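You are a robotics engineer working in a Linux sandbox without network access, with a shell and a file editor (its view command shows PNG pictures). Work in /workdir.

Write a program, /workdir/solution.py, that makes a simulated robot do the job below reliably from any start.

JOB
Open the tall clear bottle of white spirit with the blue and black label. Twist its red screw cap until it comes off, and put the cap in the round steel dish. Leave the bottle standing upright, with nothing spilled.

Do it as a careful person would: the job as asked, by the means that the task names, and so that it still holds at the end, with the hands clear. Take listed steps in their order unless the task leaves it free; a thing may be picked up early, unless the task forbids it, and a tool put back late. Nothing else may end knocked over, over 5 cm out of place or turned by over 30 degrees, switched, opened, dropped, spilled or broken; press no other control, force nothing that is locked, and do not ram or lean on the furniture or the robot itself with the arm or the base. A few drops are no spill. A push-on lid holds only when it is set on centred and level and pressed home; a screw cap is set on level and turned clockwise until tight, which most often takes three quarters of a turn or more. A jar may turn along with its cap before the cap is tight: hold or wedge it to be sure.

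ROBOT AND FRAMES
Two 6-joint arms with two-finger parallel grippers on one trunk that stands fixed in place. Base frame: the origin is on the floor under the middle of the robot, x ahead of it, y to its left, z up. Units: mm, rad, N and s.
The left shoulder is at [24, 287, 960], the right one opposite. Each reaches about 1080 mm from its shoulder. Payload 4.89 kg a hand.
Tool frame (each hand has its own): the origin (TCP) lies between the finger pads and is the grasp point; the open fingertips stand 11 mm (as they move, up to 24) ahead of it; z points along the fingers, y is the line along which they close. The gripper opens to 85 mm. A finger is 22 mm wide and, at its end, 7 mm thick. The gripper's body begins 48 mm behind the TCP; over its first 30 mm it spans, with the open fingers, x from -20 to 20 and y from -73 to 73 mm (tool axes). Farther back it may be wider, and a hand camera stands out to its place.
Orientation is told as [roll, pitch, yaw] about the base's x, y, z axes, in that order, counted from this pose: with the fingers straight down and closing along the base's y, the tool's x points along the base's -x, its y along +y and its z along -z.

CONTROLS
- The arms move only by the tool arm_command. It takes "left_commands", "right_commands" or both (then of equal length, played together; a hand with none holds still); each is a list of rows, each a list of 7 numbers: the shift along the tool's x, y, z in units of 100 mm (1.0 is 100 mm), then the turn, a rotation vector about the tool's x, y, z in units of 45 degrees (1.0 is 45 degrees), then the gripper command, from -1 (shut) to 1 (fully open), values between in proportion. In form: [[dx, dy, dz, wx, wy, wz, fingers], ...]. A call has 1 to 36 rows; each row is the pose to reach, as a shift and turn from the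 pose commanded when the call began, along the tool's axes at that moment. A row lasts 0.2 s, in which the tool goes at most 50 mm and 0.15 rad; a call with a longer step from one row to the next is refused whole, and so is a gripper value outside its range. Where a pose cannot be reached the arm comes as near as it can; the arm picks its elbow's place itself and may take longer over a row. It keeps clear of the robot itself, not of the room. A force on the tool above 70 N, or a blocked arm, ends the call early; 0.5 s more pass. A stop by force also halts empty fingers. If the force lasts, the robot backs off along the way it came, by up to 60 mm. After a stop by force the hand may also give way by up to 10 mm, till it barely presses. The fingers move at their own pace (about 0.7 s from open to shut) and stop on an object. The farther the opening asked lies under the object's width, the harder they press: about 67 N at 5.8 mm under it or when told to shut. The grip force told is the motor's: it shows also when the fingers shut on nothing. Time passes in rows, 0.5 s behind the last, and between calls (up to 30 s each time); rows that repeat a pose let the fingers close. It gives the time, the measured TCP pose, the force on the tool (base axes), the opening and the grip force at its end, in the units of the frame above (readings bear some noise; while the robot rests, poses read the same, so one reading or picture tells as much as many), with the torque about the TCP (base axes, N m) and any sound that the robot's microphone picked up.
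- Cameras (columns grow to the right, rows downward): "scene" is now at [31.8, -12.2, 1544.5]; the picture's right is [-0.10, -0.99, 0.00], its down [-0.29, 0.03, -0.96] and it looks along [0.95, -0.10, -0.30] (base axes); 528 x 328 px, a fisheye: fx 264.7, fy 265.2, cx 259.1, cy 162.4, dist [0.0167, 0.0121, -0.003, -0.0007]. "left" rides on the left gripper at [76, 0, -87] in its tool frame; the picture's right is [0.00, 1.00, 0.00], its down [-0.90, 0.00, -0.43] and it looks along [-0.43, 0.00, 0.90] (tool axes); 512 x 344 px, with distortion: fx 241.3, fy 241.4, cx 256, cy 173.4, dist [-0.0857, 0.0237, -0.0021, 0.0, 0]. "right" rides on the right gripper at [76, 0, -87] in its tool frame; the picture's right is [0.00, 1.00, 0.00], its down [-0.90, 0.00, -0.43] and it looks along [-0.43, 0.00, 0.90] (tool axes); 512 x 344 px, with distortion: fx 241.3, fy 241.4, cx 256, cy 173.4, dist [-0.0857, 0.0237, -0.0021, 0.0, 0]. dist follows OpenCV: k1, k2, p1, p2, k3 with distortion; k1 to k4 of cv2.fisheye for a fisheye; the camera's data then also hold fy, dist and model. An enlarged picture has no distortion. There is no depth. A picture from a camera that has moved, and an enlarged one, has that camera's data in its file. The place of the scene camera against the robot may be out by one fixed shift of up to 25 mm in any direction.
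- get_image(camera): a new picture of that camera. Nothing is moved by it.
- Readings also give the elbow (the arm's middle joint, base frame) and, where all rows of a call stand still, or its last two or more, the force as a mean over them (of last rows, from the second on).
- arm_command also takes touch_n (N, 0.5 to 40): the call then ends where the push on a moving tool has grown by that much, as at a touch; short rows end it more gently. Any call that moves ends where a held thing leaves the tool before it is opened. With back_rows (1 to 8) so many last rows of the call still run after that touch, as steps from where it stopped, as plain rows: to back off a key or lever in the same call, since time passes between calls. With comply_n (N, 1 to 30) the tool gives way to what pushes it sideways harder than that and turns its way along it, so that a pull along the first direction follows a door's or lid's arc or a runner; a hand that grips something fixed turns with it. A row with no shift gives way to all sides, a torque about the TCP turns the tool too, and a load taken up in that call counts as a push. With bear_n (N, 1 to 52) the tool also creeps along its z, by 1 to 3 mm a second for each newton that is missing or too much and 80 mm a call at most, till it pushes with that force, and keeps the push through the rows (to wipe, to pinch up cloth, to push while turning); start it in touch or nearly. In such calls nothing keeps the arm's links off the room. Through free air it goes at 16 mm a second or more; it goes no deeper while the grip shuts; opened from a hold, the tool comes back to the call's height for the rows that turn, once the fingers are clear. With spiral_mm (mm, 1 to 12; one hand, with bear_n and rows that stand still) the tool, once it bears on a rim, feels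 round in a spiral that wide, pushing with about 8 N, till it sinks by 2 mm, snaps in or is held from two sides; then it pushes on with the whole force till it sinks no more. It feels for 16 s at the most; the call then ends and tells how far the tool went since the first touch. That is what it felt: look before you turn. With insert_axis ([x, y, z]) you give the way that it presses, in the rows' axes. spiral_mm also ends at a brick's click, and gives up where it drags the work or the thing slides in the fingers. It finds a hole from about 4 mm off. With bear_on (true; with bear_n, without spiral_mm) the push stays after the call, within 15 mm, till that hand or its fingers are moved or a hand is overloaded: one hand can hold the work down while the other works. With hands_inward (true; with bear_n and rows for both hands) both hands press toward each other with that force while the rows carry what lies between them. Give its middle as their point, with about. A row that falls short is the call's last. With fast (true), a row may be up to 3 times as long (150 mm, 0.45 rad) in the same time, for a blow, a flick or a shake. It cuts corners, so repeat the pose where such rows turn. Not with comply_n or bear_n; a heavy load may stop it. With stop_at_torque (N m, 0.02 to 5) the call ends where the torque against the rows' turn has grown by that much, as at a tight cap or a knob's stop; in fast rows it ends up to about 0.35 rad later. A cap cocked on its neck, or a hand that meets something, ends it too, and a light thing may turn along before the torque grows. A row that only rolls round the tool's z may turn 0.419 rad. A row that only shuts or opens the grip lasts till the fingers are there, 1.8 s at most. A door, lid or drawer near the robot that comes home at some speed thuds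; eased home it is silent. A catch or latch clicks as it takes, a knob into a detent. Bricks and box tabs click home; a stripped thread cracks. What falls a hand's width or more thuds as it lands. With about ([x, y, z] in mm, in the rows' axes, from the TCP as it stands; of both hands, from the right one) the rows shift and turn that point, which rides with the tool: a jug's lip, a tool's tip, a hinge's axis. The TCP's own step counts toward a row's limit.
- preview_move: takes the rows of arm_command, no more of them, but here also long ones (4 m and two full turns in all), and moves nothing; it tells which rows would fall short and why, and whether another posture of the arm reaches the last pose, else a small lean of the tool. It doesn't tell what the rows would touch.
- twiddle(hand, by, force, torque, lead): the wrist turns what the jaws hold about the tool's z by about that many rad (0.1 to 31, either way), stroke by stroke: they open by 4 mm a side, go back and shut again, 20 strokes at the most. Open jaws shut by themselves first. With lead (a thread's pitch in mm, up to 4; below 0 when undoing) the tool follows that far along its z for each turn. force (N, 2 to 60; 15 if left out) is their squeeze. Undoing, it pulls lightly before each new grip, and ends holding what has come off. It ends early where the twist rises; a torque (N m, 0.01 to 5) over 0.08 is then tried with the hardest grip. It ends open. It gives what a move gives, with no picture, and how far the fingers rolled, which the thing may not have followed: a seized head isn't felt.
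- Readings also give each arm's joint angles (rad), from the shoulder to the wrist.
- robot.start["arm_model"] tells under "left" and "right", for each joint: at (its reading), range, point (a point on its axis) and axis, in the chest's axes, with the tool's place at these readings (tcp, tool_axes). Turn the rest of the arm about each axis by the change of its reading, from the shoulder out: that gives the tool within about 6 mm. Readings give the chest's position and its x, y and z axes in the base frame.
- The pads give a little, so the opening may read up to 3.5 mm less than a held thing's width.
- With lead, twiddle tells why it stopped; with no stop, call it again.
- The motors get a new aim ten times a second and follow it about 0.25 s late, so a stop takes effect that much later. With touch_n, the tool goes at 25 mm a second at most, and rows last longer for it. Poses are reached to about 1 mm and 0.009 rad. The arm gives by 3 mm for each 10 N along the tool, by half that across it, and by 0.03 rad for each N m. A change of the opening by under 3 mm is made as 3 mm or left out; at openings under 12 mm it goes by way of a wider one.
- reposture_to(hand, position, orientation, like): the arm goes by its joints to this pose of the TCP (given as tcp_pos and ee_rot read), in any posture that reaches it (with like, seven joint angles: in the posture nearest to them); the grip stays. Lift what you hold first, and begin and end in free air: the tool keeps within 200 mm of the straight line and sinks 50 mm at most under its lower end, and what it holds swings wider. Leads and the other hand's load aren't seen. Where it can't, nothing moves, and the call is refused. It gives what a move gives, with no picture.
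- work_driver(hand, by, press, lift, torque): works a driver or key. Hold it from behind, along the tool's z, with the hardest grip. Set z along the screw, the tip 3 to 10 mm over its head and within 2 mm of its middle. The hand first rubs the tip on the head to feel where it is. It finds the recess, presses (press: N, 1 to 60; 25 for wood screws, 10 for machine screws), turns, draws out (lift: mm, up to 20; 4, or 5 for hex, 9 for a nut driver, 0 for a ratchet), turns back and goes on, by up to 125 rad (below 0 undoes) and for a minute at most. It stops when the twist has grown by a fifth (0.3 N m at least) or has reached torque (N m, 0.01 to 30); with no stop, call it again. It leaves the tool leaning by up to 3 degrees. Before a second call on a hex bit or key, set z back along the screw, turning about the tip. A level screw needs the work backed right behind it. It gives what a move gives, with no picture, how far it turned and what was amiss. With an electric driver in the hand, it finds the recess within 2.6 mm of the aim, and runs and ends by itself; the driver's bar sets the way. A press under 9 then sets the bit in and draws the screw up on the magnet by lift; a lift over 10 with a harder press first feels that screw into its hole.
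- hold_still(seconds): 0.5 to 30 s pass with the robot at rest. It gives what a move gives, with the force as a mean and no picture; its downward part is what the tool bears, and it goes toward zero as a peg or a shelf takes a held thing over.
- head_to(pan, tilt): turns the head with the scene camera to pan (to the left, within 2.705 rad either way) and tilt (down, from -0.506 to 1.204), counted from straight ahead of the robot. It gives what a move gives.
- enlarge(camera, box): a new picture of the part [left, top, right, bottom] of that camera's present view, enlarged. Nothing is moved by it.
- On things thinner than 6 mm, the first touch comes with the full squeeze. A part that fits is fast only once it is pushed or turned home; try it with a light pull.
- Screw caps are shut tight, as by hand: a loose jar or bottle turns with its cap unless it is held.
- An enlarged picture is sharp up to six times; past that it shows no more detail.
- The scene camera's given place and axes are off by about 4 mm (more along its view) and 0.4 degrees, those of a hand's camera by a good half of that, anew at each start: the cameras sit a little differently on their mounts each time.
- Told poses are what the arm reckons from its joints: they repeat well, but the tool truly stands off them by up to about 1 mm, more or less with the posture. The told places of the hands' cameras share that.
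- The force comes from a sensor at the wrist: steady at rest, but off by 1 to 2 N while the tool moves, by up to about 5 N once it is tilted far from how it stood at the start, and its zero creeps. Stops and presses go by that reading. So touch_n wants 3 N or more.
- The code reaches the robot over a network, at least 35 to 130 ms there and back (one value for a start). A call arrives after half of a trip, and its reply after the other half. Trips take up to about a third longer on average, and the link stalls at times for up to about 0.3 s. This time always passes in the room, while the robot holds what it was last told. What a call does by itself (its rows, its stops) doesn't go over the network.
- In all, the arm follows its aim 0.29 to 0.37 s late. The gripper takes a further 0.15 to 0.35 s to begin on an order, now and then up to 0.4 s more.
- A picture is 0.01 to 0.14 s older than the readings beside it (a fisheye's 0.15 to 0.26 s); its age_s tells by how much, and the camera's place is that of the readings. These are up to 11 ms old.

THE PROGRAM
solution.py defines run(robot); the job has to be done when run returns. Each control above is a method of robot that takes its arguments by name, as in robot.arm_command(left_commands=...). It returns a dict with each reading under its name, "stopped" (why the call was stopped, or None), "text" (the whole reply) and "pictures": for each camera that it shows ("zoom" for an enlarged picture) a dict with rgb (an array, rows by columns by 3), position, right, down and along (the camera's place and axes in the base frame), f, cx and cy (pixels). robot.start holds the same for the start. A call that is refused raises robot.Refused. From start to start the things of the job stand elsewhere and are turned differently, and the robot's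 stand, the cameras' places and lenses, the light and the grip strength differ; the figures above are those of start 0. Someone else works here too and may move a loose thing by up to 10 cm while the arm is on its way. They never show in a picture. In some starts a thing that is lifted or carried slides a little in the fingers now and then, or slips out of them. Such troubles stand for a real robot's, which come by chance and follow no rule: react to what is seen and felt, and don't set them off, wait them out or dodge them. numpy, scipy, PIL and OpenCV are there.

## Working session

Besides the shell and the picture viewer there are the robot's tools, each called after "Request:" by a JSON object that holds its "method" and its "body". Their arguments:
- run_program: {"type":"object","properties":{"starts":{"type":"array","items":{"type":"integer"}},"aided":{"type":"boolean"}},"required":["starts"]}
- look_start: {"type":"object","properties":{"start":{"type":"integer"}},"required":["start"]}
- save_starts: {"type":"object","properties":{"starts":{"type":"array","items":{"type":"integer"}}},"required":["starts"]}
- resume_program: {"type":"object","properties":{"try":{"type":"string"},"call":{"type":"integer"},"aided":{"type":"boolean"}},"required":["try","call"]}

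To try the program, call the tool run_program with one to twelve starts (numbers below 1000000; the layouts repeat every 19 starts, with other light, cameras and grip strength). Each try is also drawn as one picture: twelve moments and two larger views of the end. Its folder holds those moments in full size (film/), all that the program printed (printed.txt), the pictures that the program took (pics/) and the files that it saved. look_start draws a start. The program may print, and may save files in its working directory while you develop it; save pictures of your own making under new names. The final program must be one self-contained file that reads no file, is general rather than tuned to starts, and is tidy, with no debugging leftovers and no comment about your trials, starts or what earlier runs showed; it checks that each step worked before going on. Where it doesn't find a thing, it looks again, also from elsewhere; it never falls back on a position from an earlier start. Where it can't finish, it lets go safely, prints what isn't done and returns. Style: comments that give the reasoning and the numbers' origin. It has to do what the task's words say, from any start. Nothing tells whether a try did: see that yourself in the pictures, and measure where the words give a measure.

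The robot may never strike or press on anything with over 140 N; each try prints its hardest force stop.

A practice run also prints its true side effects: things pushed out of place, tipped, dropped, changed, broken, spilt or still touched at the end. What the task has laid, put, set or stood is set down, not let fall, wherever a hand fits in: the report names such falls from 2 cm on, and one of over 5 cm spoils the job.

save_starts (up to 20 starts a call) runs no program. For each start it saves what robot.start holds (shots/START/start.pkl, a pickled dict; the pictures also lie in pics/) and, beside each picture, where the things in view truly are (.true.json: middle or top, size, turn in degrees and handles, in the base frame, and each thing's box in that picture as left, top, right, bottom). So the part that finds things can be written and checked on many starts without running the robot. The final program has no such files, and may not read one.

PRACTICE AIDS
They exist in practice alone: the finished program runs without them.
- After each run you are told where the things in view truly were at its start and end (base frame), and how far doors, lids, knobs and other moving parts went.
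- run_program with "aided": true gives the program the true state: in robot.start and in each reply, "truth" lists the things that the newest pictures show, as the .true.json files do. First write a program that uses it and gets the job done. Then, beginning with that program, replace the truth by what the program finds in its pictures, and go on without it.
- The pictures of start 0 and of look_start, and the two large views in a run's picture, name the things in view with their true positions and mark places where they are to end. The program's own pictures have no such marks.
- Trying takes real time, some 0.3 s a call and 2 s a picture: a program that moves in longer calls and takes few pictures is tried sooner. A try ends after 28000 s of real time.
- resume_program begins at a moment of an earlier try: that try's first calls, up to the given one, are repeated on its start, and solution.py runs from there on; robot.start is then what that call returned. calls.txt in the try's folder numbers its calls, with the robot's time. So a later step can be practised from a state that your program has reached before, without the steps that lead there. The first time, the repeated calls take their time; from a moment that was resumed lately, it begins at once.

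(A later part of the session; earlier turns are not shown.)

```bash
cd /workdir && wc -l core.py dev.py && sed -n 1,420p core.py
```

```text
 1171 core.py
   62 dev.py
 1233 total
"""Unscrew the red cap of the white spirit bottle and put it in the steel dish.

One hand (the holder) takes the bottle from the side. The other (the twister)
takes the cap from above, unscrews it and sets it down in the dish. Fingers that
point down reach less far than level ones, so a far bottle is first brought to a
free spot on the bench, and afterwards put back where it stood.

Lengths are in mm, angles in rad, places in the base frame.
"""
from contextlib import suppress

import cv2
import numpy as np
from scipy import ndimage, sparse
from scipy.optimize import least_squares
from scipy.sparse.csgraph import dijkstra
from scipy.spatial.transform import Rotation

UP = np.array([0.0, 0.0, 1.0])
OTHER = {"left": "right", "right": "left"}
ANGLES = np.linspace(0, 2 * np.pi, 48, endpoint=False)
CIRCLE = np.column_stack([np.cos(ANGLES), np.sin(ANGLES), 0 * ANGLES])

# Measured sizes of the things. The bottle's place is told by its "top": the middle
# of the shut cap's upper face. The bench's height follows from it.
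BOTTLE_RADIUS, BOTTLE_HEIGHT = 38.0, 246.0
CAP_WIDTH, CAP_HEIGHT, THREAD_PITCH = 35.0, 22.0, 3.0
DISH_RADIUS, DISH_HEIGHT, DISH_FLOOR = 74.0, 42.0, 14.0

# The holder's fingers point 20 degrees down, which gives the longest reach. They grip the
# straight wall above the centre of gravity, high enough for the wrist to clear the dish.
HOLD_PITCH, HOLD_HEIGHT = np.radians(20), 133.0
# The thin bottle yields once it is vented, and creases at about 64 mm. Jaws set to
# 66 mm can't get there, and still press with some 25 N against the cap's 0.9 N m.
HOLD_OPENING = 66.0
# So low a carry that a bottle which slips out simply stands on the bench again.
CARRY_HEIGHT = 12.0
# Around the cap the fingertips stand 23 mm ahead of the TCP: with the TCP 4 mm over
# the cap they end just above its lower edge, so the cap meets the dish first.
CAP_GRIP = CAP_HEIGHT + 4.0
# TCP over the bottle's top, at which a held cap clears the neck by 20 mm.
OVER_TOP = 45.0
FULLY_OPEN, LOOSE_ROUND_CAP = 85.0, 55.0
# Roll of the twister's wrist as it takes the cap: 0.2 rad inside the range that twiddle uses.
WOUND_UP = 2.4
# The arm is never planned straighter than this much short of its full length.
MIN_SLACK = 5.0
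# More than any measuring error: a thing that is off by this much has been moved.
MOVED = 15.0
# A cap in full view fits its silhouette to 0.3 mm or so; a partly hidden one doesn't.
GOOD_FIT = 0.8
# Cells of the bench map: 10 mm wide, over all that the arms reach ahead of the robot.
CELL = 10.0
MAP_X, MAP_Y = np.arange(450, 1200, CELL), np.arange(-700, 701, CELL)
CELLS = np.stack(np.meshgrid(MAP_X, MAP_Y, indexing="ij"), -1)

NOT_OPEN, NOT_IN_DISH = "the bottle isn't open", "the cap isn't in the dish"


class GiveUp(Exception):
    """The job can't be carried on."""


# ---------------------------------------------------------------- geometry

def circles(*radius_and_height):
    return np.vstack([CIRCLE * radius + UP * height for radius, height in radius_and_height])


# The red parts, from the bottle's top: cap with tamper ring, and the ring that stays behind.
SHUT_SHAPE = circles((15.8, 0), (17.3, -2), (17.3, -27.5))
OPEN_SHAPE = circles((17.3, -23), (17.3, -27.5))


def at_height(xy, z):
    xy = np.asarray(xy, float)[..., :2]
    return np.concatenate([xy, np.full(xy.shape[:-1] + (1,), z)], -1)


def apart(a, b):
    """Distance as seen from above."""
    return np.linalg.norm(np.asarray(a)[..., :2] - np.asarray(b)[..., :2], axis=-1)


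def level(yaw):
    return np.stack([np.cos(yaw), np.sin(yaw), 0.0 * yaw], -1)


def tool_axes(yaw, pitch=np.pi / 2, roll=0.0):
    """Fingers toward yaw and pitched down; at roll 0 the camera is under or behind them."""
    z = level(yaw) * np.cos(pitch) - UP * np.sin(pitch)
    y = level(yaw + np.pi / 2)
    return np.stack([np.cross(y, z), y, z], -1) @ Rotation.from_rotvec(UP * roll).as_matrix()


def clearance(balls, others):
    """Least gap between two sets of balls, each [..., ball, (x, y, z, radius)]."""
    a, b = balls[..., :, None, :], others[..., None, :, :]
    gaps = np.linalg.norm(a[..., :3] - b[..., :3], axis=-1) - a[..., 3] - b[..., 3]
    return gaps.min(axis=(-2, -1))


def as_balls(centres_and_radii):
    return np.stack([np.concatenate([c, np.full(c.shape[:-1] + (1,), r)], -1)
                     for c, r in centres_and_radii], -2)


def bottle_balls(top):
    return as_balls([(top - UP * depth, radius)
                     for depth, radius in ((15, 20), (85, 40), (135, 40), (190, 40))])


class Arm:
    """Reach and bulk of one arm, from the robot's own arm model. Takes arrays of places."""

    # Balls round fingers, knuckles, body, camera and cable box (tool frame, and radius).
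    HAND = ((0, 0, 0, 35), (0, 50, -45, 28), (0, -50, -45, 28), (0, 0, -80, 45),
            (0, 0, -130, 45), (0, 0, -185, 45), (76, 0, -100, 30), (-50, 0, -95, 25))

    def __init__(self, start, hand):
        model = start["arm_model"][hand]
        point, axis = np.array(model["point"]), np.array(model["axis"])
        to_tcp, fingers = np.array(model["tcp"]) - point[5], np.array(model["tool_axes"][2])
        self.shoulder = np.array(start["chest position"]) + at_height(point[0], point[1][2])
        self.length = sum(np.linalg.norm(np.cross(point[j] - point[i], axis[1]))
                          for i, j in ((1, 3), (3, 4)))
        self.side_offset = (point[5] - point[0]) @ axis[1]
        self.hand_length = to_tcp @ fingers
        self.wrist_link = abs(to_tcp @ axis[5])
        self.roll_sign = np.sign(axis[6] @ fingers)

    def bearing(self, place):
        return np.arctan2(place[..., 1] - self.shoulder[1], place[..., 0] - self.shoulder[0])

    def heading(self, wrist):
        """Yaw of the plane that the arm bends in; the wrist lies beside that plane."""
        return self.bearing(wrist) - np.arcsin(self.side_offset / apart(wrist, self.shoulder))

    def wrist_joints(self, pos, rot):
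        last = pos - self.hand_length * rot[..., 2]
        across = level(self.heading(last) + np.pi / 2)
        link = np.cross(rot[..., 2], across)
        middle = last - self.wrist_link * link / np.linalg.norm(link, axis=-1, keepdims=True)
        return middle - self.side_offset * across, middle, last

    def slack(self, pos, rot):
        """By how much the arm stays short of being stretched straight."""
        first = self.wrist_joints(pos, rot)[0]
        return self.length - np.linalg.norm(first - self.shoulder, axis=-1)

    def within_reach(self, pos, rot):
        """The place itself, or else drawn level toward the shoulder until it is reached."""
        while self.slack(pos, rot) < MIN_SLACK and apart(pos, self.shoulder) > 400:
            pos = pos - 5 * level(self.bearing(pos))
        return pos

    def balls(self, pos, rot):
        joints = self.wrist_joints(pos, rot)
        inward = self.shoulder - joints[0]
        forearm = joints[0] + 100 * inward / np.linalg.norm(inward, axis=-1, keepdims=True)
        return as_balls([(pos + rot @ ball[:3], ball[3]) for ball in self.HAND]
                        + [(joint, 55) for joint in (*joints, forearm)])


# ---------------------------------------------------------------- pictures

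def camera_axes(pic):
    return np.column_stack([pic["right"], pic["down"], pic["along"]])


def shifted(pic, shift):
    """The picture with its camera's place corrected along the camera's own axes."""
    return {**pic, "position": pic["position"] + camera_axes(pic) @ shift}


def project(pic, points):
    """Pixels of points, by OpenCV's lens models (without the tiny tangential terms)."""
    x, y, z = np.moveaxis((points - pic["position"]) @ camera_axes(pic), -1, 0)
    k = pic.get("dist", np.zeros(4))
    if pic.get("model") == "fisheye":
        off_axis = np.hypot(x, y) + 1e-9
        angle = np.arctan2(off_axis, z)
        scale = angle * np.polyval([*k[3::-1], 1], angle ** 2) / off_axis
    else:
        z = np.maximum(z, 1.0)
        scale = np.polyval([k[1], k[0], 1], (x * x + y * y) / (z * z)) / z
    return np.stack([pic["cx"] + pic["f"] * x * scale,
                     pic["cy"] + pic.get("fy", pic["f"]) * y * scale], -1)


def sight_lines(pic, pixels):
    """Directions through pixels of an enlarged picture, which has no distortion."""
    rays = at_height((pixels - [pic["cx"], pic["cy"]]) / pic["f"], 1.0) @ camera_axes(pic).T
    return rays / np.linalg.norm(rays, axis=-1, keepdims=True)


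def on_plane(pic, pixels, z):
    rays = sight_lines(pic, pixels)
    return pic["position"] + rays * (z - pic["position"][2]) / np.minimum(rays[..., 2:], -1e-3)


def from_above(pic, xs, ys, z):
    """The level plane at height z as a map, with rows along xs and columns along ys."""
    pixels = project(pic, at_height(np.stack(np.meshgrid(xs, ys, indexing="ij"), -1), z))
    smooth = cv2.GaussianBlur(pic["rgb"].astype(np.float32), (0, 0), 1.0)
    return cv2.remap(smooth, pixels.astype(np.float32), None, cv2.INTER_LINEAR)


def warmth(rgb):
    """About 0.4 on the orange bench, and under 0.2 on steel and on the floor."""
    return (rgb[..., 0] - rgb[..., 2]) / (rgb[..., 0] + rgb[..., 2] + 20)


def red_outlines(pic):
    """Outlines of pure red patches. Red has as little green as blue, unlike orange wood:
    this measure is about 0.6 on the cap and under 0.2 on wood, so the cut lies between."""
    r, g, b = np.moveaxis(cv2.GaussianBlur(pic["rgb"].astype(np.float32), (0, 0), 0.8), -1, 0)
    red = ((r - np.maximum(g, b) - np.abs(g - b)) / (r + 20) > 0.3).astype(np.uint8)
    red = cv2.morphologyEx(red, cv2.MORPH_CLOSE, np.ones((7, 7), np.uint8))  # bridge highlights
    found = cv2.findContours(red, cv2.RETR_EXTERNAL, cv2.CHAIN_APPROX_NONE)[0]
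    return [outline[:, 0].astype(float) for outline in found if len(outline) > 30]


def misfit(pic, outline, top, shape, blur):
    """How far (mm) the shape's silhouette, widened by blur, overshoots the outline all round.
    One side hardly counts. Seen from well above, that is the upper one: a glint may
    whiten the cap's face, and the neck hides the ring's far side. Else it is the lower
    one, which is seen through the neck's flange."""
    ways, sight = CIRCLE[::3, :2], top - pic["position"]
    from_high = sight[2] < -0.35 * np.linalg.norm(sight)
    unsure = project(pic, top + (20 if from_high else -20) * UP) - project(pic, top)
    weight = np.where(ways @ unsure > 0.3 * np.linalg.norm(unsure), 0.04, 1.0)
    over = (project(pic, top + shape) @ ways.T).max(0) - (outline @ ways.T).max(0) - 0.5
    return weight * (over * (sight @ pic["along"]) / pic["f"] + blur)


def fit_top(sightings, shape, guess, spread, camera_spread=1e-3):
    """Fit the bottle's top, and the camera's shift, to pairs of picture and outline. The
    spreads say how well each is known beforehand. Outlines are good to 0.5 mm, and blur
    or glints make a whole one wider or narrower by about as much.
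    Gives the top, the shift, and the misfit that is left."""
    def misfits(x):
        return np.concatenate([misfit(shifted(pic, x[3:6]), outline, guess + x[:3], shape, blur)
                               for (pic, outline), blur in zip(sightings, x[6:])])

    known = np.r_[np.broadcast_to(spread, 3), [camera_spread] * 3, [0.5] * len(sightings)]
    x = least_squares(lambda x: np.r_[misfits(x) / 0.5, x / known], np.zeros(len(known)),
                      loss="soft_l1", x_scale=np.minimum(known, 5)).x
    return guess + x[:3], x[3:6], np.sqrt(np.mean(misfits(x) ** 2))


def hull_area(pixels):
    return cv2.contourArea(cv2.convexHull(pixels.astype(np.float32)))


def top_candidates(pic, shape, height=None):
    """(top, outline) for each red patch that has the shape's form and fills a fair part of
    it. A patch's width tells its range; with a height given, its place must agree."""
    found = []
    for outline in red_outlines(pic):
        width = np.ptp(outline[:, 0]) + 1
        ray = sight_lines(pic, (outline.min(0) + outline.max(0)) / 2)
        guess = pic["position"] + ray * CAP_WIDTH * pic["f"] / width - UP * shape[:, 2].mean()
        if height is not None:
            if abs(guess[2] - height) > 0.2 * np.linalg.norm(guess - pic["position"]):
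                continue
            guess = at_height(guess, height)
        spread = (500, 500, 500 if height is None else 1.0)
        top, _, left_over = fit_top([(pic, outline)], shape, guess, spread)
        fill = hull_area(outline) / hull_area(project(pic, top + shape))
        if left_over < GOOD_FIT and 0.4 < fill < 1.3 and (height is None or abs(top[2] - height) < 8):
            found.append((top, outline))
    return found


def silhouette(pic, points):
    mask = np.zeros(pic["rgb"].shape[:2], np.uint8)
    return cv2.fillConvexPoly(mask, cv2.convexHull(project(pic, points).astype(np.int32)), 1) > 0


def has_blue_label(pic, top):
    """The label's blue band runs all round, and fills about a tenth of the bottle's
    silhouette between 90 and 140 mm under the top. The robot's blue is greener."""
    inside = silhouette(pic, top + circles((BOTTLE_RADIUS, -90), (BOTTLE_RADIUS, -140)))
    r, g, b = pic["rgb"][inside].astype(float).T
    return np.sum((b > 1.3 * r + 10) & (b - g > g - r)) > 0.02 * max(len(b), 1000)


def find_rim(pic, near, search):
    """The dish's rim within search of near, at near's height: the circle that is greyer
    just inside than just outside all the way round. Gives its middle and the share of
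    the circle that agrees. Polished steel mirrors the bench, so colour alone won't do."""
    step, border = 3.0, 30
    offsets = np.arange(-search - step * border, search + step * border, step)
    xs, ys = near[0] + offsets, near[1] + offsets
    warm = cv2.GaussianBlur(warmth(from_above(pic, xs, ys, near[2])), (0, 0), 0.6)
    size = len(offsets) - 2 * border

    def around(radius, way):
        i, j = np.round(way[:2] * radius / step).astype(int) + border
        return warm[i:i + size, j:j + size]

    votes = [np.clip((around(DISH_RADIUS + 7, way) - around(DISH_RADIUS - 6, way)) / 0.08, -1, 1)
             for way in CIRCLE]
    score = cv2.GaussianBlur(np.mean(votes, 0), (0, 0), 0.8)
    i, j = np.unravel_index(score.argmax(), score.shape)
    return np.array([xs[i + border], ys[j + border], near[2]]), score[i, j]


def map_bench(pic, top, rim):
    """For each cell, how far it lies behind the bench's front edge, and how far from
    clutter. The picture is one of the scene camera, round the bottle."""
    bench, step = top[2] - BOTTLE_HEIGHT, 2.5
    xs, ys = np.arange(MAP_X[0], MAP_X[-1] + 1, step), np.arange(MAP_Y[0], MAP_Y[-1] + 1, step)
    view = from_above(pic, xs, ys, bench)
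    warm, light = warmth(view), np.log(view.sum(-1) + 30)
    in_view = ndimage.binary_erosion(view.sum(-1) > 0, iterations=5)

    # Going away from the robot, the grey floor gives way to the bench's warm front face,
    # and within 60 mm that to its brighter top. Strips 50 mm wide outvote legs and things.
    def rise(profile):
        return np.convolve(profile, [1, 1, 0, -1, -1], "same")

    edge = []
    for y in np.arange(-250, 251, 50) + top[1]:
        strip = np.abs(ys - y) < 25
        warmer, lighter = (rise(np.median(image[:, strip], 1)) for image in (warm, light))
        face = np.argmax(warmer * (in_view[:, strip].all(1) & (xs < top[0])))
        edge.append((y, xs[face + 5 + np.argmax(lighter[face + 5:face + 24])]))
    y, x = np.array(edge).T
    i, j = np.triu_indices(len(y), 1)
    slope = np.median((x[j] - x[i]) / (y[j] - y[i]))
    front = np.median(x - slope * y) + slope * ys
    behind_edge = (xs[:, None] - front) / np.hypot(1, slope)

    # The bench top is smooth, so sharp changes of light (over 12 % a step) outline things.
    # Bottle and dish are left out, as they move; what isn't in view counts as taken.
    known = silhouette(pic, top + circles((55, 10), (55, -BOTTLE_HEIGHT)))
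    known |= silhouette(pic, rim + circles((DISH_RADIUS + 20, 0), (DISH_RADIUS + 20, -DISH_HEIGHT)))
    known = from_above({**pic, "rgb": known}, xs, ys, bench) > 0.5
    sharp = np.hypot(*np.gradient(cv2.GaussianBlur(light, (0, 0), 1.0))) > 0.12
    clutter = (sharp & ~known & (behind_edge > 15)) | ~in_view
    every = int(CELL / step)
    return (behind_edge[::every, ::every],
            ndimage.distance_transform_edt(~clutter, sampling=step)[::every, ::every])


def loose_caps(pic, ground):
    """The place of each red patch that could be the cap, resting at the height ground. From
    any side it looks 22 to 41 mm across, and somewhat longer with its reflection."""
    found = []
    for outline in red_outlines(pic):
        middle, sides, _ = cv2.minAreaRect(outline.astype(np.float32))
        place = on_plane(pic, np.array(middle), ground + 14)
        sides = np.array(sides) * ((place - pic["position"]) @ pic["along"]) / pic["f"]
        if 17 < sides.min() < 48 and 28 < sides.max() < 65:
            found.append(at_height(place, ground))
    return found


def cheapest_ways(cost, start):
    """Cost of the way from start to each cell, and a function that gives a way's cells.
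    Knight's moves besides the eight plain ones make the ways nearly straight."""
    index = np.arange(cost.size).reshape(cost.shape)
    inner, flat = index[2:-2, 2:-2].ravel(), cost.ravel()
    moves = ((0, 1), (1, 0), (1, 1), (1, -1), (1, 2), (1, -2), (2, 1), (2, -1))
    source = np.tile(inner, len(moves))
    target = np.concatenate([inner + i * cost.shape[1] + j for i, j in moves])
    length = np.repeat([CELL * np.hypot(*move) for move in moves], len(inner))
    graph = sparse.coo_matrix((length * (flat[source] + flat[target]) / 2, (source, target)),
                              shape=(cost.size, cost.size))
    total, before = dijkstra(graph, directed=False, indices=apart(CELLS, start).argmin(),
                             return_predecessors=True)

    def way_to(goal):
        way = [apart(CELLS, goal).argmin()]
        while before[way[-1]] >= 0:
            way.append(before[way[-1]])
        return CELLS.reshape(-1, 2)[way[::-1]]

    return total.reshape(cost.shape), way_to


def lack(room, wanted):
    """A cost that grows as room falls short of what is wanted: 1 at 10 mm short, 4 at 20."""
    return (np.maximum(wanted - room, 0) / 10) ** 2


# ---------------------------------------------------------------- the robot

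class Body:
    """Moves and pictures, in the base frame."""

    def __init__(self, robot):
        self.robot, self.now = robot, robot.start
        self.arm = {hand: Arm(robot.start, hand) for hand in OTHER}
        self.opening = dict.fromkeys(OTHER, FULLY_OPEN)
        self.start_pose = {hand: self.pose(hand) for hand in OTHER}
        self.views = dict(robot.start["pictures"])
        self.camera_shift = {camera: np.zeros(3) for camera in self.views}

    def pose(self, hand):
        turn = Rotation.from_euler("xyz", self.now[hand + "_ee_rot"]).as_matrix()
        return np.array(self.now[hand + "_tcp_pos"]), turn @ np.diag([-1.0, 1.0, -1.0])

    def command(self, hand, shift, turn, rows, **options):
        """Shift and turn along the tool's axes in even rows. False if it was stopped."""
        whole = np.r_[np.asarray(shift) / 100, np.asarray(turn) / (np.pi / 4)]
        jaws = 2 * self.opening[hand] / FULLY_OPEN - 1
        commands = [(whole * (row + 1) / rows).tolist() + [jaws] for row in range(rows)]
        self.now = self.robot.arm_command(**{hand + "_commands": commands}, **options)
        return self.now["stopped"] is None

    def move(self, hand, pos, rot=None, step=40.0, **options):
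        """Go straight to a pose, step mm a row (and 0.13 rad, of the 0.15 allowed)."""
        here, axes = self.pose(hand)
        shift = axes.T @ (pos - here)
        turn = Rotation.from_matrix(axes.T @ (axes if rot is None else rot)).as_rotvec()
        rows = np.ceil(max(np.linalg.norm(shift) / step, np.linalg.norm(turn) / 0.13, 1))
        return self.command(hand, shift, turn, int(min(rows, 36)), **options)
```

```bash
cd /workdir && sed -n 420,820p core.py
```

```text
        return self.command(hand, shift, turn, int(min(rows, 36)), **options)

    def go(self, hand, pos, rot=None, step=40.0):
        """A move through free air, which has to arrive."""
        for _ in range(2):
            if not self.move(hand, pos, rot, step):
                break
            if np.linalg.norm(self.pose(hand)[0] - pos) < 5:
                return
        raise GiveUp(f"the {hand} hand didn't get to {np.round(pos)} ({self.now['stopped']})")

    def roll(self, hand):
        """Roll about the fingers, from the middle of the last joint's range."""
        return self.arm[hand].roll_sign * self.now[hand + "_joint angles"][6]

    def roll_to(self, hand, roll, step=0.4):
        turn = roll - self.roll(hand)
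        if abs(turn) > 0.05:
            self.command(hand, np.zeros(3), UP * turn, int(np.ceil(abs(turn) / step)))

    def grip(self, hand, opening):
        self.opening[hand] = opening
        self.command(hand, np.zeros(3), np.zeros(3), 3)

    def grips(self, hand, least, most):
        return (least < self.now[hand + "_gripper_width"] < most
                and self.now[hand + "_finger_force"] > 8)

    def park(self, hand):
        """Up and aside, over the floor, where the arm hides nothing of the bench."""
        arm = self.arm[hand]
        place = arm.shoulder + [390, 0.1 * arm.shoulder[1], 260]
        self.roll_to(hand, np.clip(self.roll(hand), -1, 1))
        self.go(hand, place, tool_axes(0.0))

    def turn_head(self, pan, tilt):
        self.now = self.robot.head_to(pan=pan, tilt=tilt)
        self.views["scene"] = self.robot.get_image(camera="scene")["pictures"]["scene"]

    def view(self, camera):
        """The camera's data for where it is now; a hand's camera rides with its tool."""
        view = self.views[camera]
        if camera == "scene":
            return view
        (then, then_axes), (pos, axes) = self.start_pose[camera], self.pose(camera)
        turn = axes @ then_axes.T
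        return {**view, "position": pos + turn @ (view["position"] - then),
                **{axis: turn @ view[axis] for axis in ("right", "down", "along")}}

    def look(self, camera, centre, radius):
        """An enlarged picture of all within radius of centre."""
        view = self.view(camera)
        size = np.array(view["rgb"].shape[1::-1])
        half = min(view["f"] * radius / np.linalg.norm(centre - view["position"]), size[1] / 2)
        middle = np.clip(project(view, centre), half, size - half)
        box = [int(round(side)) for side in (*(middle - half), *(middle + half))]
        pic = self.robot.enlarge(camera=camera, box=box)["pictures"]["zoom"]
        return shifted(pic, self.camera_shift[camera])


# ---------------------------------------------------------------- the job

class Job(Body):

    def __init__(self, robot):
        super().__init__(robot)
        self.top = self.rim = self.home = None  # bottle's top, dish's rim, where the bottle belongs
        self.behind_edge = self.from_clutter = None
        self.shape = SHUT_SHAPE
        self.calibrated, self.height_known = set(), False
        self.at_bottle = None  # the hand that is at the bottle's side
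        self.empty_force = 0.0
        self.other_reds = []  # what lay on the bench and looked like the cap from the outset
        self.loose_cap = None  # where the cap lies, if it got away
        self.to_do = [NOT_OPEN, NOT_IN_DISH]

    @property
    def bench(self):
        return self.top[2] - BOTTLE_HEIGHT

    # ---- finding things

    def survey(self):
        """Find bottle and dish with the scene camera, turning the head if need be."""
        for hand in OTHER:
            self.park(hand)
        for pan, tilt in ((0, 0.62), (-0.35, 0.62), (0.35, 0.62), (0, 0.35), (0, 0.9)):
            self.turn_head(pan, tilt)
            if self.find_bottle() and self.find_dish():
                return
        raise GiveUp("found no " + ("bottle" if self.top is None else "dish"))

    def find_bottle(self):
        """A red cap with the blue label under it, first in three wide views, then closely."""
        view = self.view("scene")
        for side in (0, 0.55, -0.55):
            wide = self.look("scene", view["position"] + 1000 * (view["along"] + side * view["right"]), 380)
            for rough, _ in top_candidates(wide, SHUT_SHAPE):
                close = self.look("scene", rough - 50 * UP, 150)
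                for top, _ in top_candidates(close, SHUT_SHAPE):
                    if has_blue_label(close, top):
                        self.top = top
                        return True
        return False

    def find_dish(self):
        """Search the bench to both sides of the bottle, in overlapping squares."""
        found = []
        for y in np.arange(-600, 601, 300):
            near = np.array([self.top[0] - 50, y, self.bench + DISH_HEIGHT])
            found.append(find_rim(self.look("scene", near, 270), near, 250))
        return any(self.see_dish("scene", rim) for rim, _ in sorted(found, key=lambda f: -f[1])[:2])

    def see_dish(self, camera, near=None):
        """Look for the dish within the 100 mm that someone may have moved it by. A rim in
        full view scores 0.7 to 1. One that is half hidden scores no better than the robot's
        round grey wrist does, so that only counts where the dish is known to be."""
        near = at_height(self.rim if near is None else near, self.bench + DISH_HEIGHT)
        rim, score = find_rim(self.look(camera, near, 210), near, 130)
        if score > 0.65 and not self.behind_arm(rim, camera):
            self.rim = rim
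            return True
        return score > 0.45 and self.rim is not None and apart(rim, self.rim) < MOVED

    def behind_arm(self, place, camera):
        eye = self.view(camera)["position"]
        line = as_balls([(eye + share * (place - eye), 0) for share in np.linspace(0, 1, 50)])
        return any(clearance(line, self.arm[hand].balls(*self.pose(hand))) < 0
                   for hand in OTHER if hand != camera)

    def sight_bottle(self, camera, rise=0.0):
        """(picture, outline, top) of the bottle's red part nearest to its last place, or None.
        The scene camera covers all that the bottle may have been moved by; there, a red
        thing far from that place also has to show the label."""
        top, radius = self.top + rise * UP, 160 if camera == "scene" else 80
        pic = self.look(camera, top - 15 * UP, radius)
        candidates = top_candidates(pic, self.shape, top[2] if self.height_known else None)
        for found, outline in sorted(candidates, key=lambda c: np.linalg.norm(c[0] - top)):
            off = np.linalg.norm(found - top)
            if off < 40 or (off < radius and (camera != "scene" or has_blue_label(pic, found))):
                return pic, outline, found
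        return None

    def see_bottle(self, hand=None):
        """Update the bottle's place; False if it isn't seen standing near there. The scene
        camera looks down on the cap and the holder's up at it, so together they tell its
        range best. From below, the bare ring is hidden by the neck's flange."""
        cameras = ["scene"] + ([hand] if hand and self.shape is SHUT_SHAPE else [])
        sightings = [seen for seen in map(self.sight_bottle, cameras) if seen]
        if not sightings:
            return False
        newest = sightings[-1][2]
        if self.height_known:
            agreeing = [seen[:2] for seen in sightings if apart(seen[2], newest) < MOVED]
            newest = fit_top(agreeing, self.shape, at_height(newest, self.top[2]), (50, 50, 1e-3))[0]
        self.top = newest
        return True

    def refind_bottle(self):
        """See the bottle stand; if need be, with the arm out of the way."""
        if not self.see_bottle(self.at_bottle):
            self.leave_bottle()
            if not self.see_bottle():
                raise GiveUp("the bottle isn't seen standing upright")

    def calibrate(self, hand, sightings):
        """Fit the bottle's top to a hand's sightings from several poses. The camera's mounting
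        error, of up to as much as the fingers clear the bottle by, turns along with the
        hand and so can be told from the top's true place."""
        if sum(seen is None for seen in sightings) > 1:
            return False
        sightings = [seen for seen in sightings if seen]
        guess, spread = sightings[-1][2], 50
        if self.height_known:
            guess, spread = at_height(guess, self.top[2]), (50, 50, 1e-3)
        top, shift, left_over = fit_top([seen[:2] for seen in sightings], self.shape, guess, spread, 4.0)
        if left_over > GOOD_FIT:  # the views disagree: the bottle was moved meanwhile
            return False
        self.top = top
        self.camera_shift[hand] = self.camera_shift[hand] + shift
        self.calibrated.add(hand)
        return True

    def calibrate_from_side(self, hand):
        """Two opposite rolls cancel the camera's error across the fingers, and two ways of
        facing the cap, 63 degrees apart, the one along them."""
        sightings = []
        for swing, rolls in ((-0.55, (1.5, -1.5)), (0.55, (-1.5, 1.5)), (0.0, (0.0,))):
            self.stand_off(hand, swing, rolls[0])
            for roll in rolls:
                if roll != rolls[0]:
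                    self.roll_to(hand, roll)
                sightings.append(self.sight_bottle(hand))
        return self.calibrate(hand, sightings)

    def calibrate_from_above(self, hand):
        """Three rolls a third of a turn apart, ending wound clockwise, ready to unscrew."""
        sightings = []
        for roll in (WOUND_UP - 4.2, WOUND_UP - 2.1, WOUND_UP):
            self.roll_to(hand, roll)
            sightings.append(self.sight_bottle(hand))
        return self.calibrate(hand, sightings)

    def measure_scene(self):
        """Measure the top with the nearer hand, correct the scene camera's place (it may
        be 25 mm out) by it, and only then map the bench."""
        hand = min(OTHER, key=lambda h: apart(self.top, self.arm[h].shoulder))
        for _ in range(4):
            before = self.sight_bottle("scene")
            if self.calibrate_from_side(hand):
                self.leave_bottle()
                after = self.sight_bottle("scene")
                if before and after and apart(before[2], after[2]) < MOVED:
                    break
            self.refind_bottle()
        else:
            raise GiveUp("the bottle's place can't be measured")
        self.height_known = True
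        self.camera_shift["scene"] = fit_top([after[:2]], self.shape, self.top, 1e-3, 10.0)[1]
        if not (self.see_dish("scene") or self.find_dish()):
            raise GiveUp("the dish isn't seen any more")
        pic = self.look("scene", at_height(self.top, self.bench) - [80, 0, 0], 420)
        self.behind_edge, self.from_clutter = map_bench(pic, self.top, self.rim)
        self.other_reds = self.scan_for_caps()

    def caps_in_view(self, camera, centre, radius):
        """Places of all on the bench that looks like the cap, bar the bottle's own top."""
        pic = self.look(camera, at_height(centre, self.bench), radius)
        top = on_plane(pic, project(pic, self.top - 20 * UP), self.bench)
        return [cap for cap in loose_caps(pic, self.ground(centre)) if apart(cap, top) > 50]

    def scan_for_caps(self):
        return [cap for y in np.arange(-600, 601, 300)
                for cap in self.caps_in_view("scene", (self.rim[0] + 30, y), 250)]

    def ground(self, place):
        return self.bench + DISH_FLOOR * (apart(place, self.rim) < DISH_RADIUS - 15)

    # ---- planning

    def hold_pose(self, hand, top, back=0.0, rise=0.0):
        """The holder's pose at the bottle, facing away from its shoulder. The palm meets the
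        bottle when the TCP is 4 mm past its axis, and the pads lose it at 10 mm short of
        that axis: aim between."""
        yaw = self.arm[hand].bearing(top)
        place = at_height(top, self.bench + HOLD_HEIGHT + rise) - (2 + back) * level(yaw)
        return place, tool_axes(yaw, HOLD_PITCH)

    def hold_slack(self, hand, top):
        return self.arm[hand].slack(*self.hold_pose(hand, top))

    def can_hold(self, hand, top):
        return self.hold_slack(hand, top) > MIN_SLACK

    def crowding(self):
        """Cost of each cell for the bottle, and whether it can stand there at all."""
        to_things = apart(CELLS, self.rim) - DISH_RADIUS - BOTTLE_RADIUS
        if self.loose_cap is not None:
            to_things = np.minimum(to_things, apart(CELLS, self.loose_cap) - CAP_WIDTH / 2 - BOTTLE_RADIUS)
        to_edge, to_clutter = self.behind_edge - BOTTLE_RADIUS, self.from_clutter - BOTTLE_RADIUS
        free = (to_things > 12) & (to_edge > 8)
        return lack(to_things, 45) + lack(to_edge, 30) + lack(to_clutter, 25) + 200 * ~free, free

    def ways(self, hand):
        return cheapest_ways(1 + self.crowding()[0] + 200 * ~self.can_hold(hand, CELLS), self.top)

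    def bench_poses(self, hand, place):
        """Poses (lean, roll, TCP, axes) that set the cap down at place, or pick it up there.
        The fingers lean outward no more than the reach demands; leaning fingers keep the
        camera behind them, so that they close across the lean."""
        arm = self.arm[hand]
        pos = at_height(place, self.ground(place) + CAP_GRIP)
        for lean in np.radians((0, 10, 20, 30, 40)):
            yaw = arm.bearing(pos) if lean else arm.heading(pos)
            rot = tool_axes(yaw, np.pi / 2 - lean)
            if min(arm.slack(pos, rot), arm.slack(pos - 80 * rot[:, 2], rot)) > MIN_SLACK:
                return [(lean, roll, pos, tool_axes(yaw, np.pi / 2 - lean, roll))
                        for roll in ((0.0,) if lean else np.linspace(-2.6, 2.6, 9))]
        return []

    def high_over(self, hand, pos, rot):
        """A place above pos, as far as the reach goes, at a height that clears the bottle."""
        return self.arm[hand].within_reach(at_height(pos, self.top[2] + OVER_TOP), rot)

    def room_for(self, hand, pose, obstacles):
        """Clearance of the arm on its way down to one of the bench poses."""
        _, _, pos, rot = pose
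        close = pos - 80 * rot[:, 2]
        way = np.vstack([np.linspace(self.high_over(hand, pos, rot), close, 4), (close + pos) / 2, pos])
        return np.min([clearance(balls, obstacles) for balls in self.arm[hand].balls(way, rot)], axis=0)

    def work_spot(self, holder):
        """(cost, spot) of the best spot to open the bottle at with this holder. The cost
        is the length of the carry, plus what is given up in room and in reach."""
        twister = OTHER[holder]
        poses = self.bench_poses(twister, self.rim)
        if not poses:
            return np.inf, None
        crowding, free = self.crowding()
        way = self.ways(holder)[0]
        spots = at_height(np.vstack([self.top[:2], CELLS[free]]), self.top[2])
        cost = np.r_[0, 300 + way[free] + 30 * crowding[free]]  # leaving it in place is best
        slack = np.minimum(self.arm[twister].slack(spots + OVER_TOP * UP, tool_axes(0.0)),
                           self.hold_slack(holder, spots))
        spots, cost, slack = (values[slack > MIN_SLACK] for values in (spots, cost, slack))
        if not len(spots):
            return np.inf, None
        by_bottle, by_holder = (
            np.max([self.room_for(twister, pose, balls) for pose in poses[::2]], axis=0)
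            for balls in (bottle_balls(spots), self.arm[holder].balls(*self.hold_pose(holder, spots))))
        # A holder that is in the twister's way only has to let go for a while.
        cost += 60 * lack(slack, 20) + 40 * lack(by_bottle, 40) + np.minimum(20 * lack(by_holder, 40), 150)
        cost += 1000 * poses[0][0]
        return cost.min(), spots[cost.argmin()]

    def plan(self):
        """The hand to take the bottle next, and the spot for the bottle. If the only hand
        that reaches it is needed as the twister, it first brings it nearer to the other."""
        hands = [hand for hand in OTHER if self.can_hold(hand, self.top)]
        plans = [(*self.work_spot(hand), hand) for hand in hands]
        cost, spot, hand = min(plans, key=lambda plan: plan[0], default=(np.inf, None, None))
        if np.isfinite(cost):
            return hand, spot
        if len(hands) != 1 or not self.bench_poses(hands[0], self.rim):
            raise GiveUp("the bottle or the dish is out of reach")
        return hands[0], self.handover_spot(hands[0], OTHER[hands[0]])

    def handover_spot(self, giver, taker):
        crowding, free = self.crowding()
        shared = free & (apart(CELLS, self.top) > MOVED)
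        for hand in (giver, taker):
            shared &= self.hold_slack(hand, CELLS) > 25
        if not shared.any():
            raise GiveUp("there is no spot that both hands reach")
        cost = self.ways(giver)[0] + 30 * crowding
        return at_height(CELLS[shared][cost[shared].argmin()], self.top[2])

    # ---- handling the bottle

    def stand_off(self, hand, swing=0.0, roll=0.0):
        """Face the cap from 220 mm: out of touch even if the bottle comes 100 mm nearer."""
        if self.at_bottle != hand:
            self.leave_bottle()
        self.at_bottle = hand
        yaw = self.arm[hand].bearing(self.top) + swing
        rot = tool_axes(yaw, HOLD_PITCH, roll)
        self.go(hand, self.arm[hand].within_reach(self.top - 220 * level(yaw) + 10 * UP, rot), rot)

    def back_off(self, hand, distance):
        """Draw the hand straight back, level, so that its fingers pass the bottle."""
        pos, rot = self.pose(hand)
        ahead = np.cross(rot[:, 1], UP)
        self.move(hand, pos - distance * ahead + 0.3 * distance * UP, rot, step=20)

    def leave_bottle(self):
        """Take the hand away from the bottle; if it grips, it lets go first."""
        if self.at_bottle and self.opening[self.at_bottle] < FULLY_OPEN:
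            self.release_bottle(self.at_bottle)
        if self.at_bottle:
            self.park(self.at_bottle)
            self.at_bottle = None

    def take_bottle(self, hand):
        """Grip the bottle. False, with the hand backed off and the bottle found anew, if it
        turns out to stand elsewhere."""
        planned, there = self.top, True
        if hand not in self.calibrated and self.shape is SHUT_SHAPE:
            there = self.calibrate_from_side(hand)
        elif self.at_bottle != hand:
            self.stand_off(hand)

        # The bottle tips at a touch too light to feel, and falls once pushed by 55 mm. So the
        # hand comes in shorter steps than that and looks after each, riding high enough to
        # see the cap until the last stretch.
        self.see_bottle()
        for back, rise in ((160, 40), (115, 40), (70, 40), (35, 10), (0, 0)):
            if there and apart(self.top, planned) < MOVED:
                pace = {"step": 25} if back > 35 else {"step": 5, "touch_n": 6}
                there = self.move(hand, *self.hold_pose(hand, self.top, back, rise), **pace)
                self.see_bottle(hand if back > 35 else None)
        if there and apart(self.top, planned) < MOVED:
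            self.empty_force = self.now[hand + "_force"][2]
            self.grip(hand, HOLD_OPENING)
            if self.holds_bottle(hand):
                if self.home is None:
                    self.home = self.top
                return True
            self.grip(hand, FULLY_OPEN)
        self.back_off(hand, max(160 - apart(self.pose(hand)[0], planned), 20))
        self.refind_bottle()
        return False

    def holds_bottle(self, hand):
        return self.grips(hand, HOLD_OPENING - 1, 2 * BOTTLE_RADIUS)

    def bears_bottle(self, hand):
        """The bottle weighs 5.5 N; with under half of that on the hand, the bench has it."""
        return self.holds_bottle(hand) and self.empty_force - self.now[hand + "_force"][2] > 2.7

    def leans_in_hand(self):
        """Whether the carried bottle's top is off its place by more than 6 degrees give."""
```

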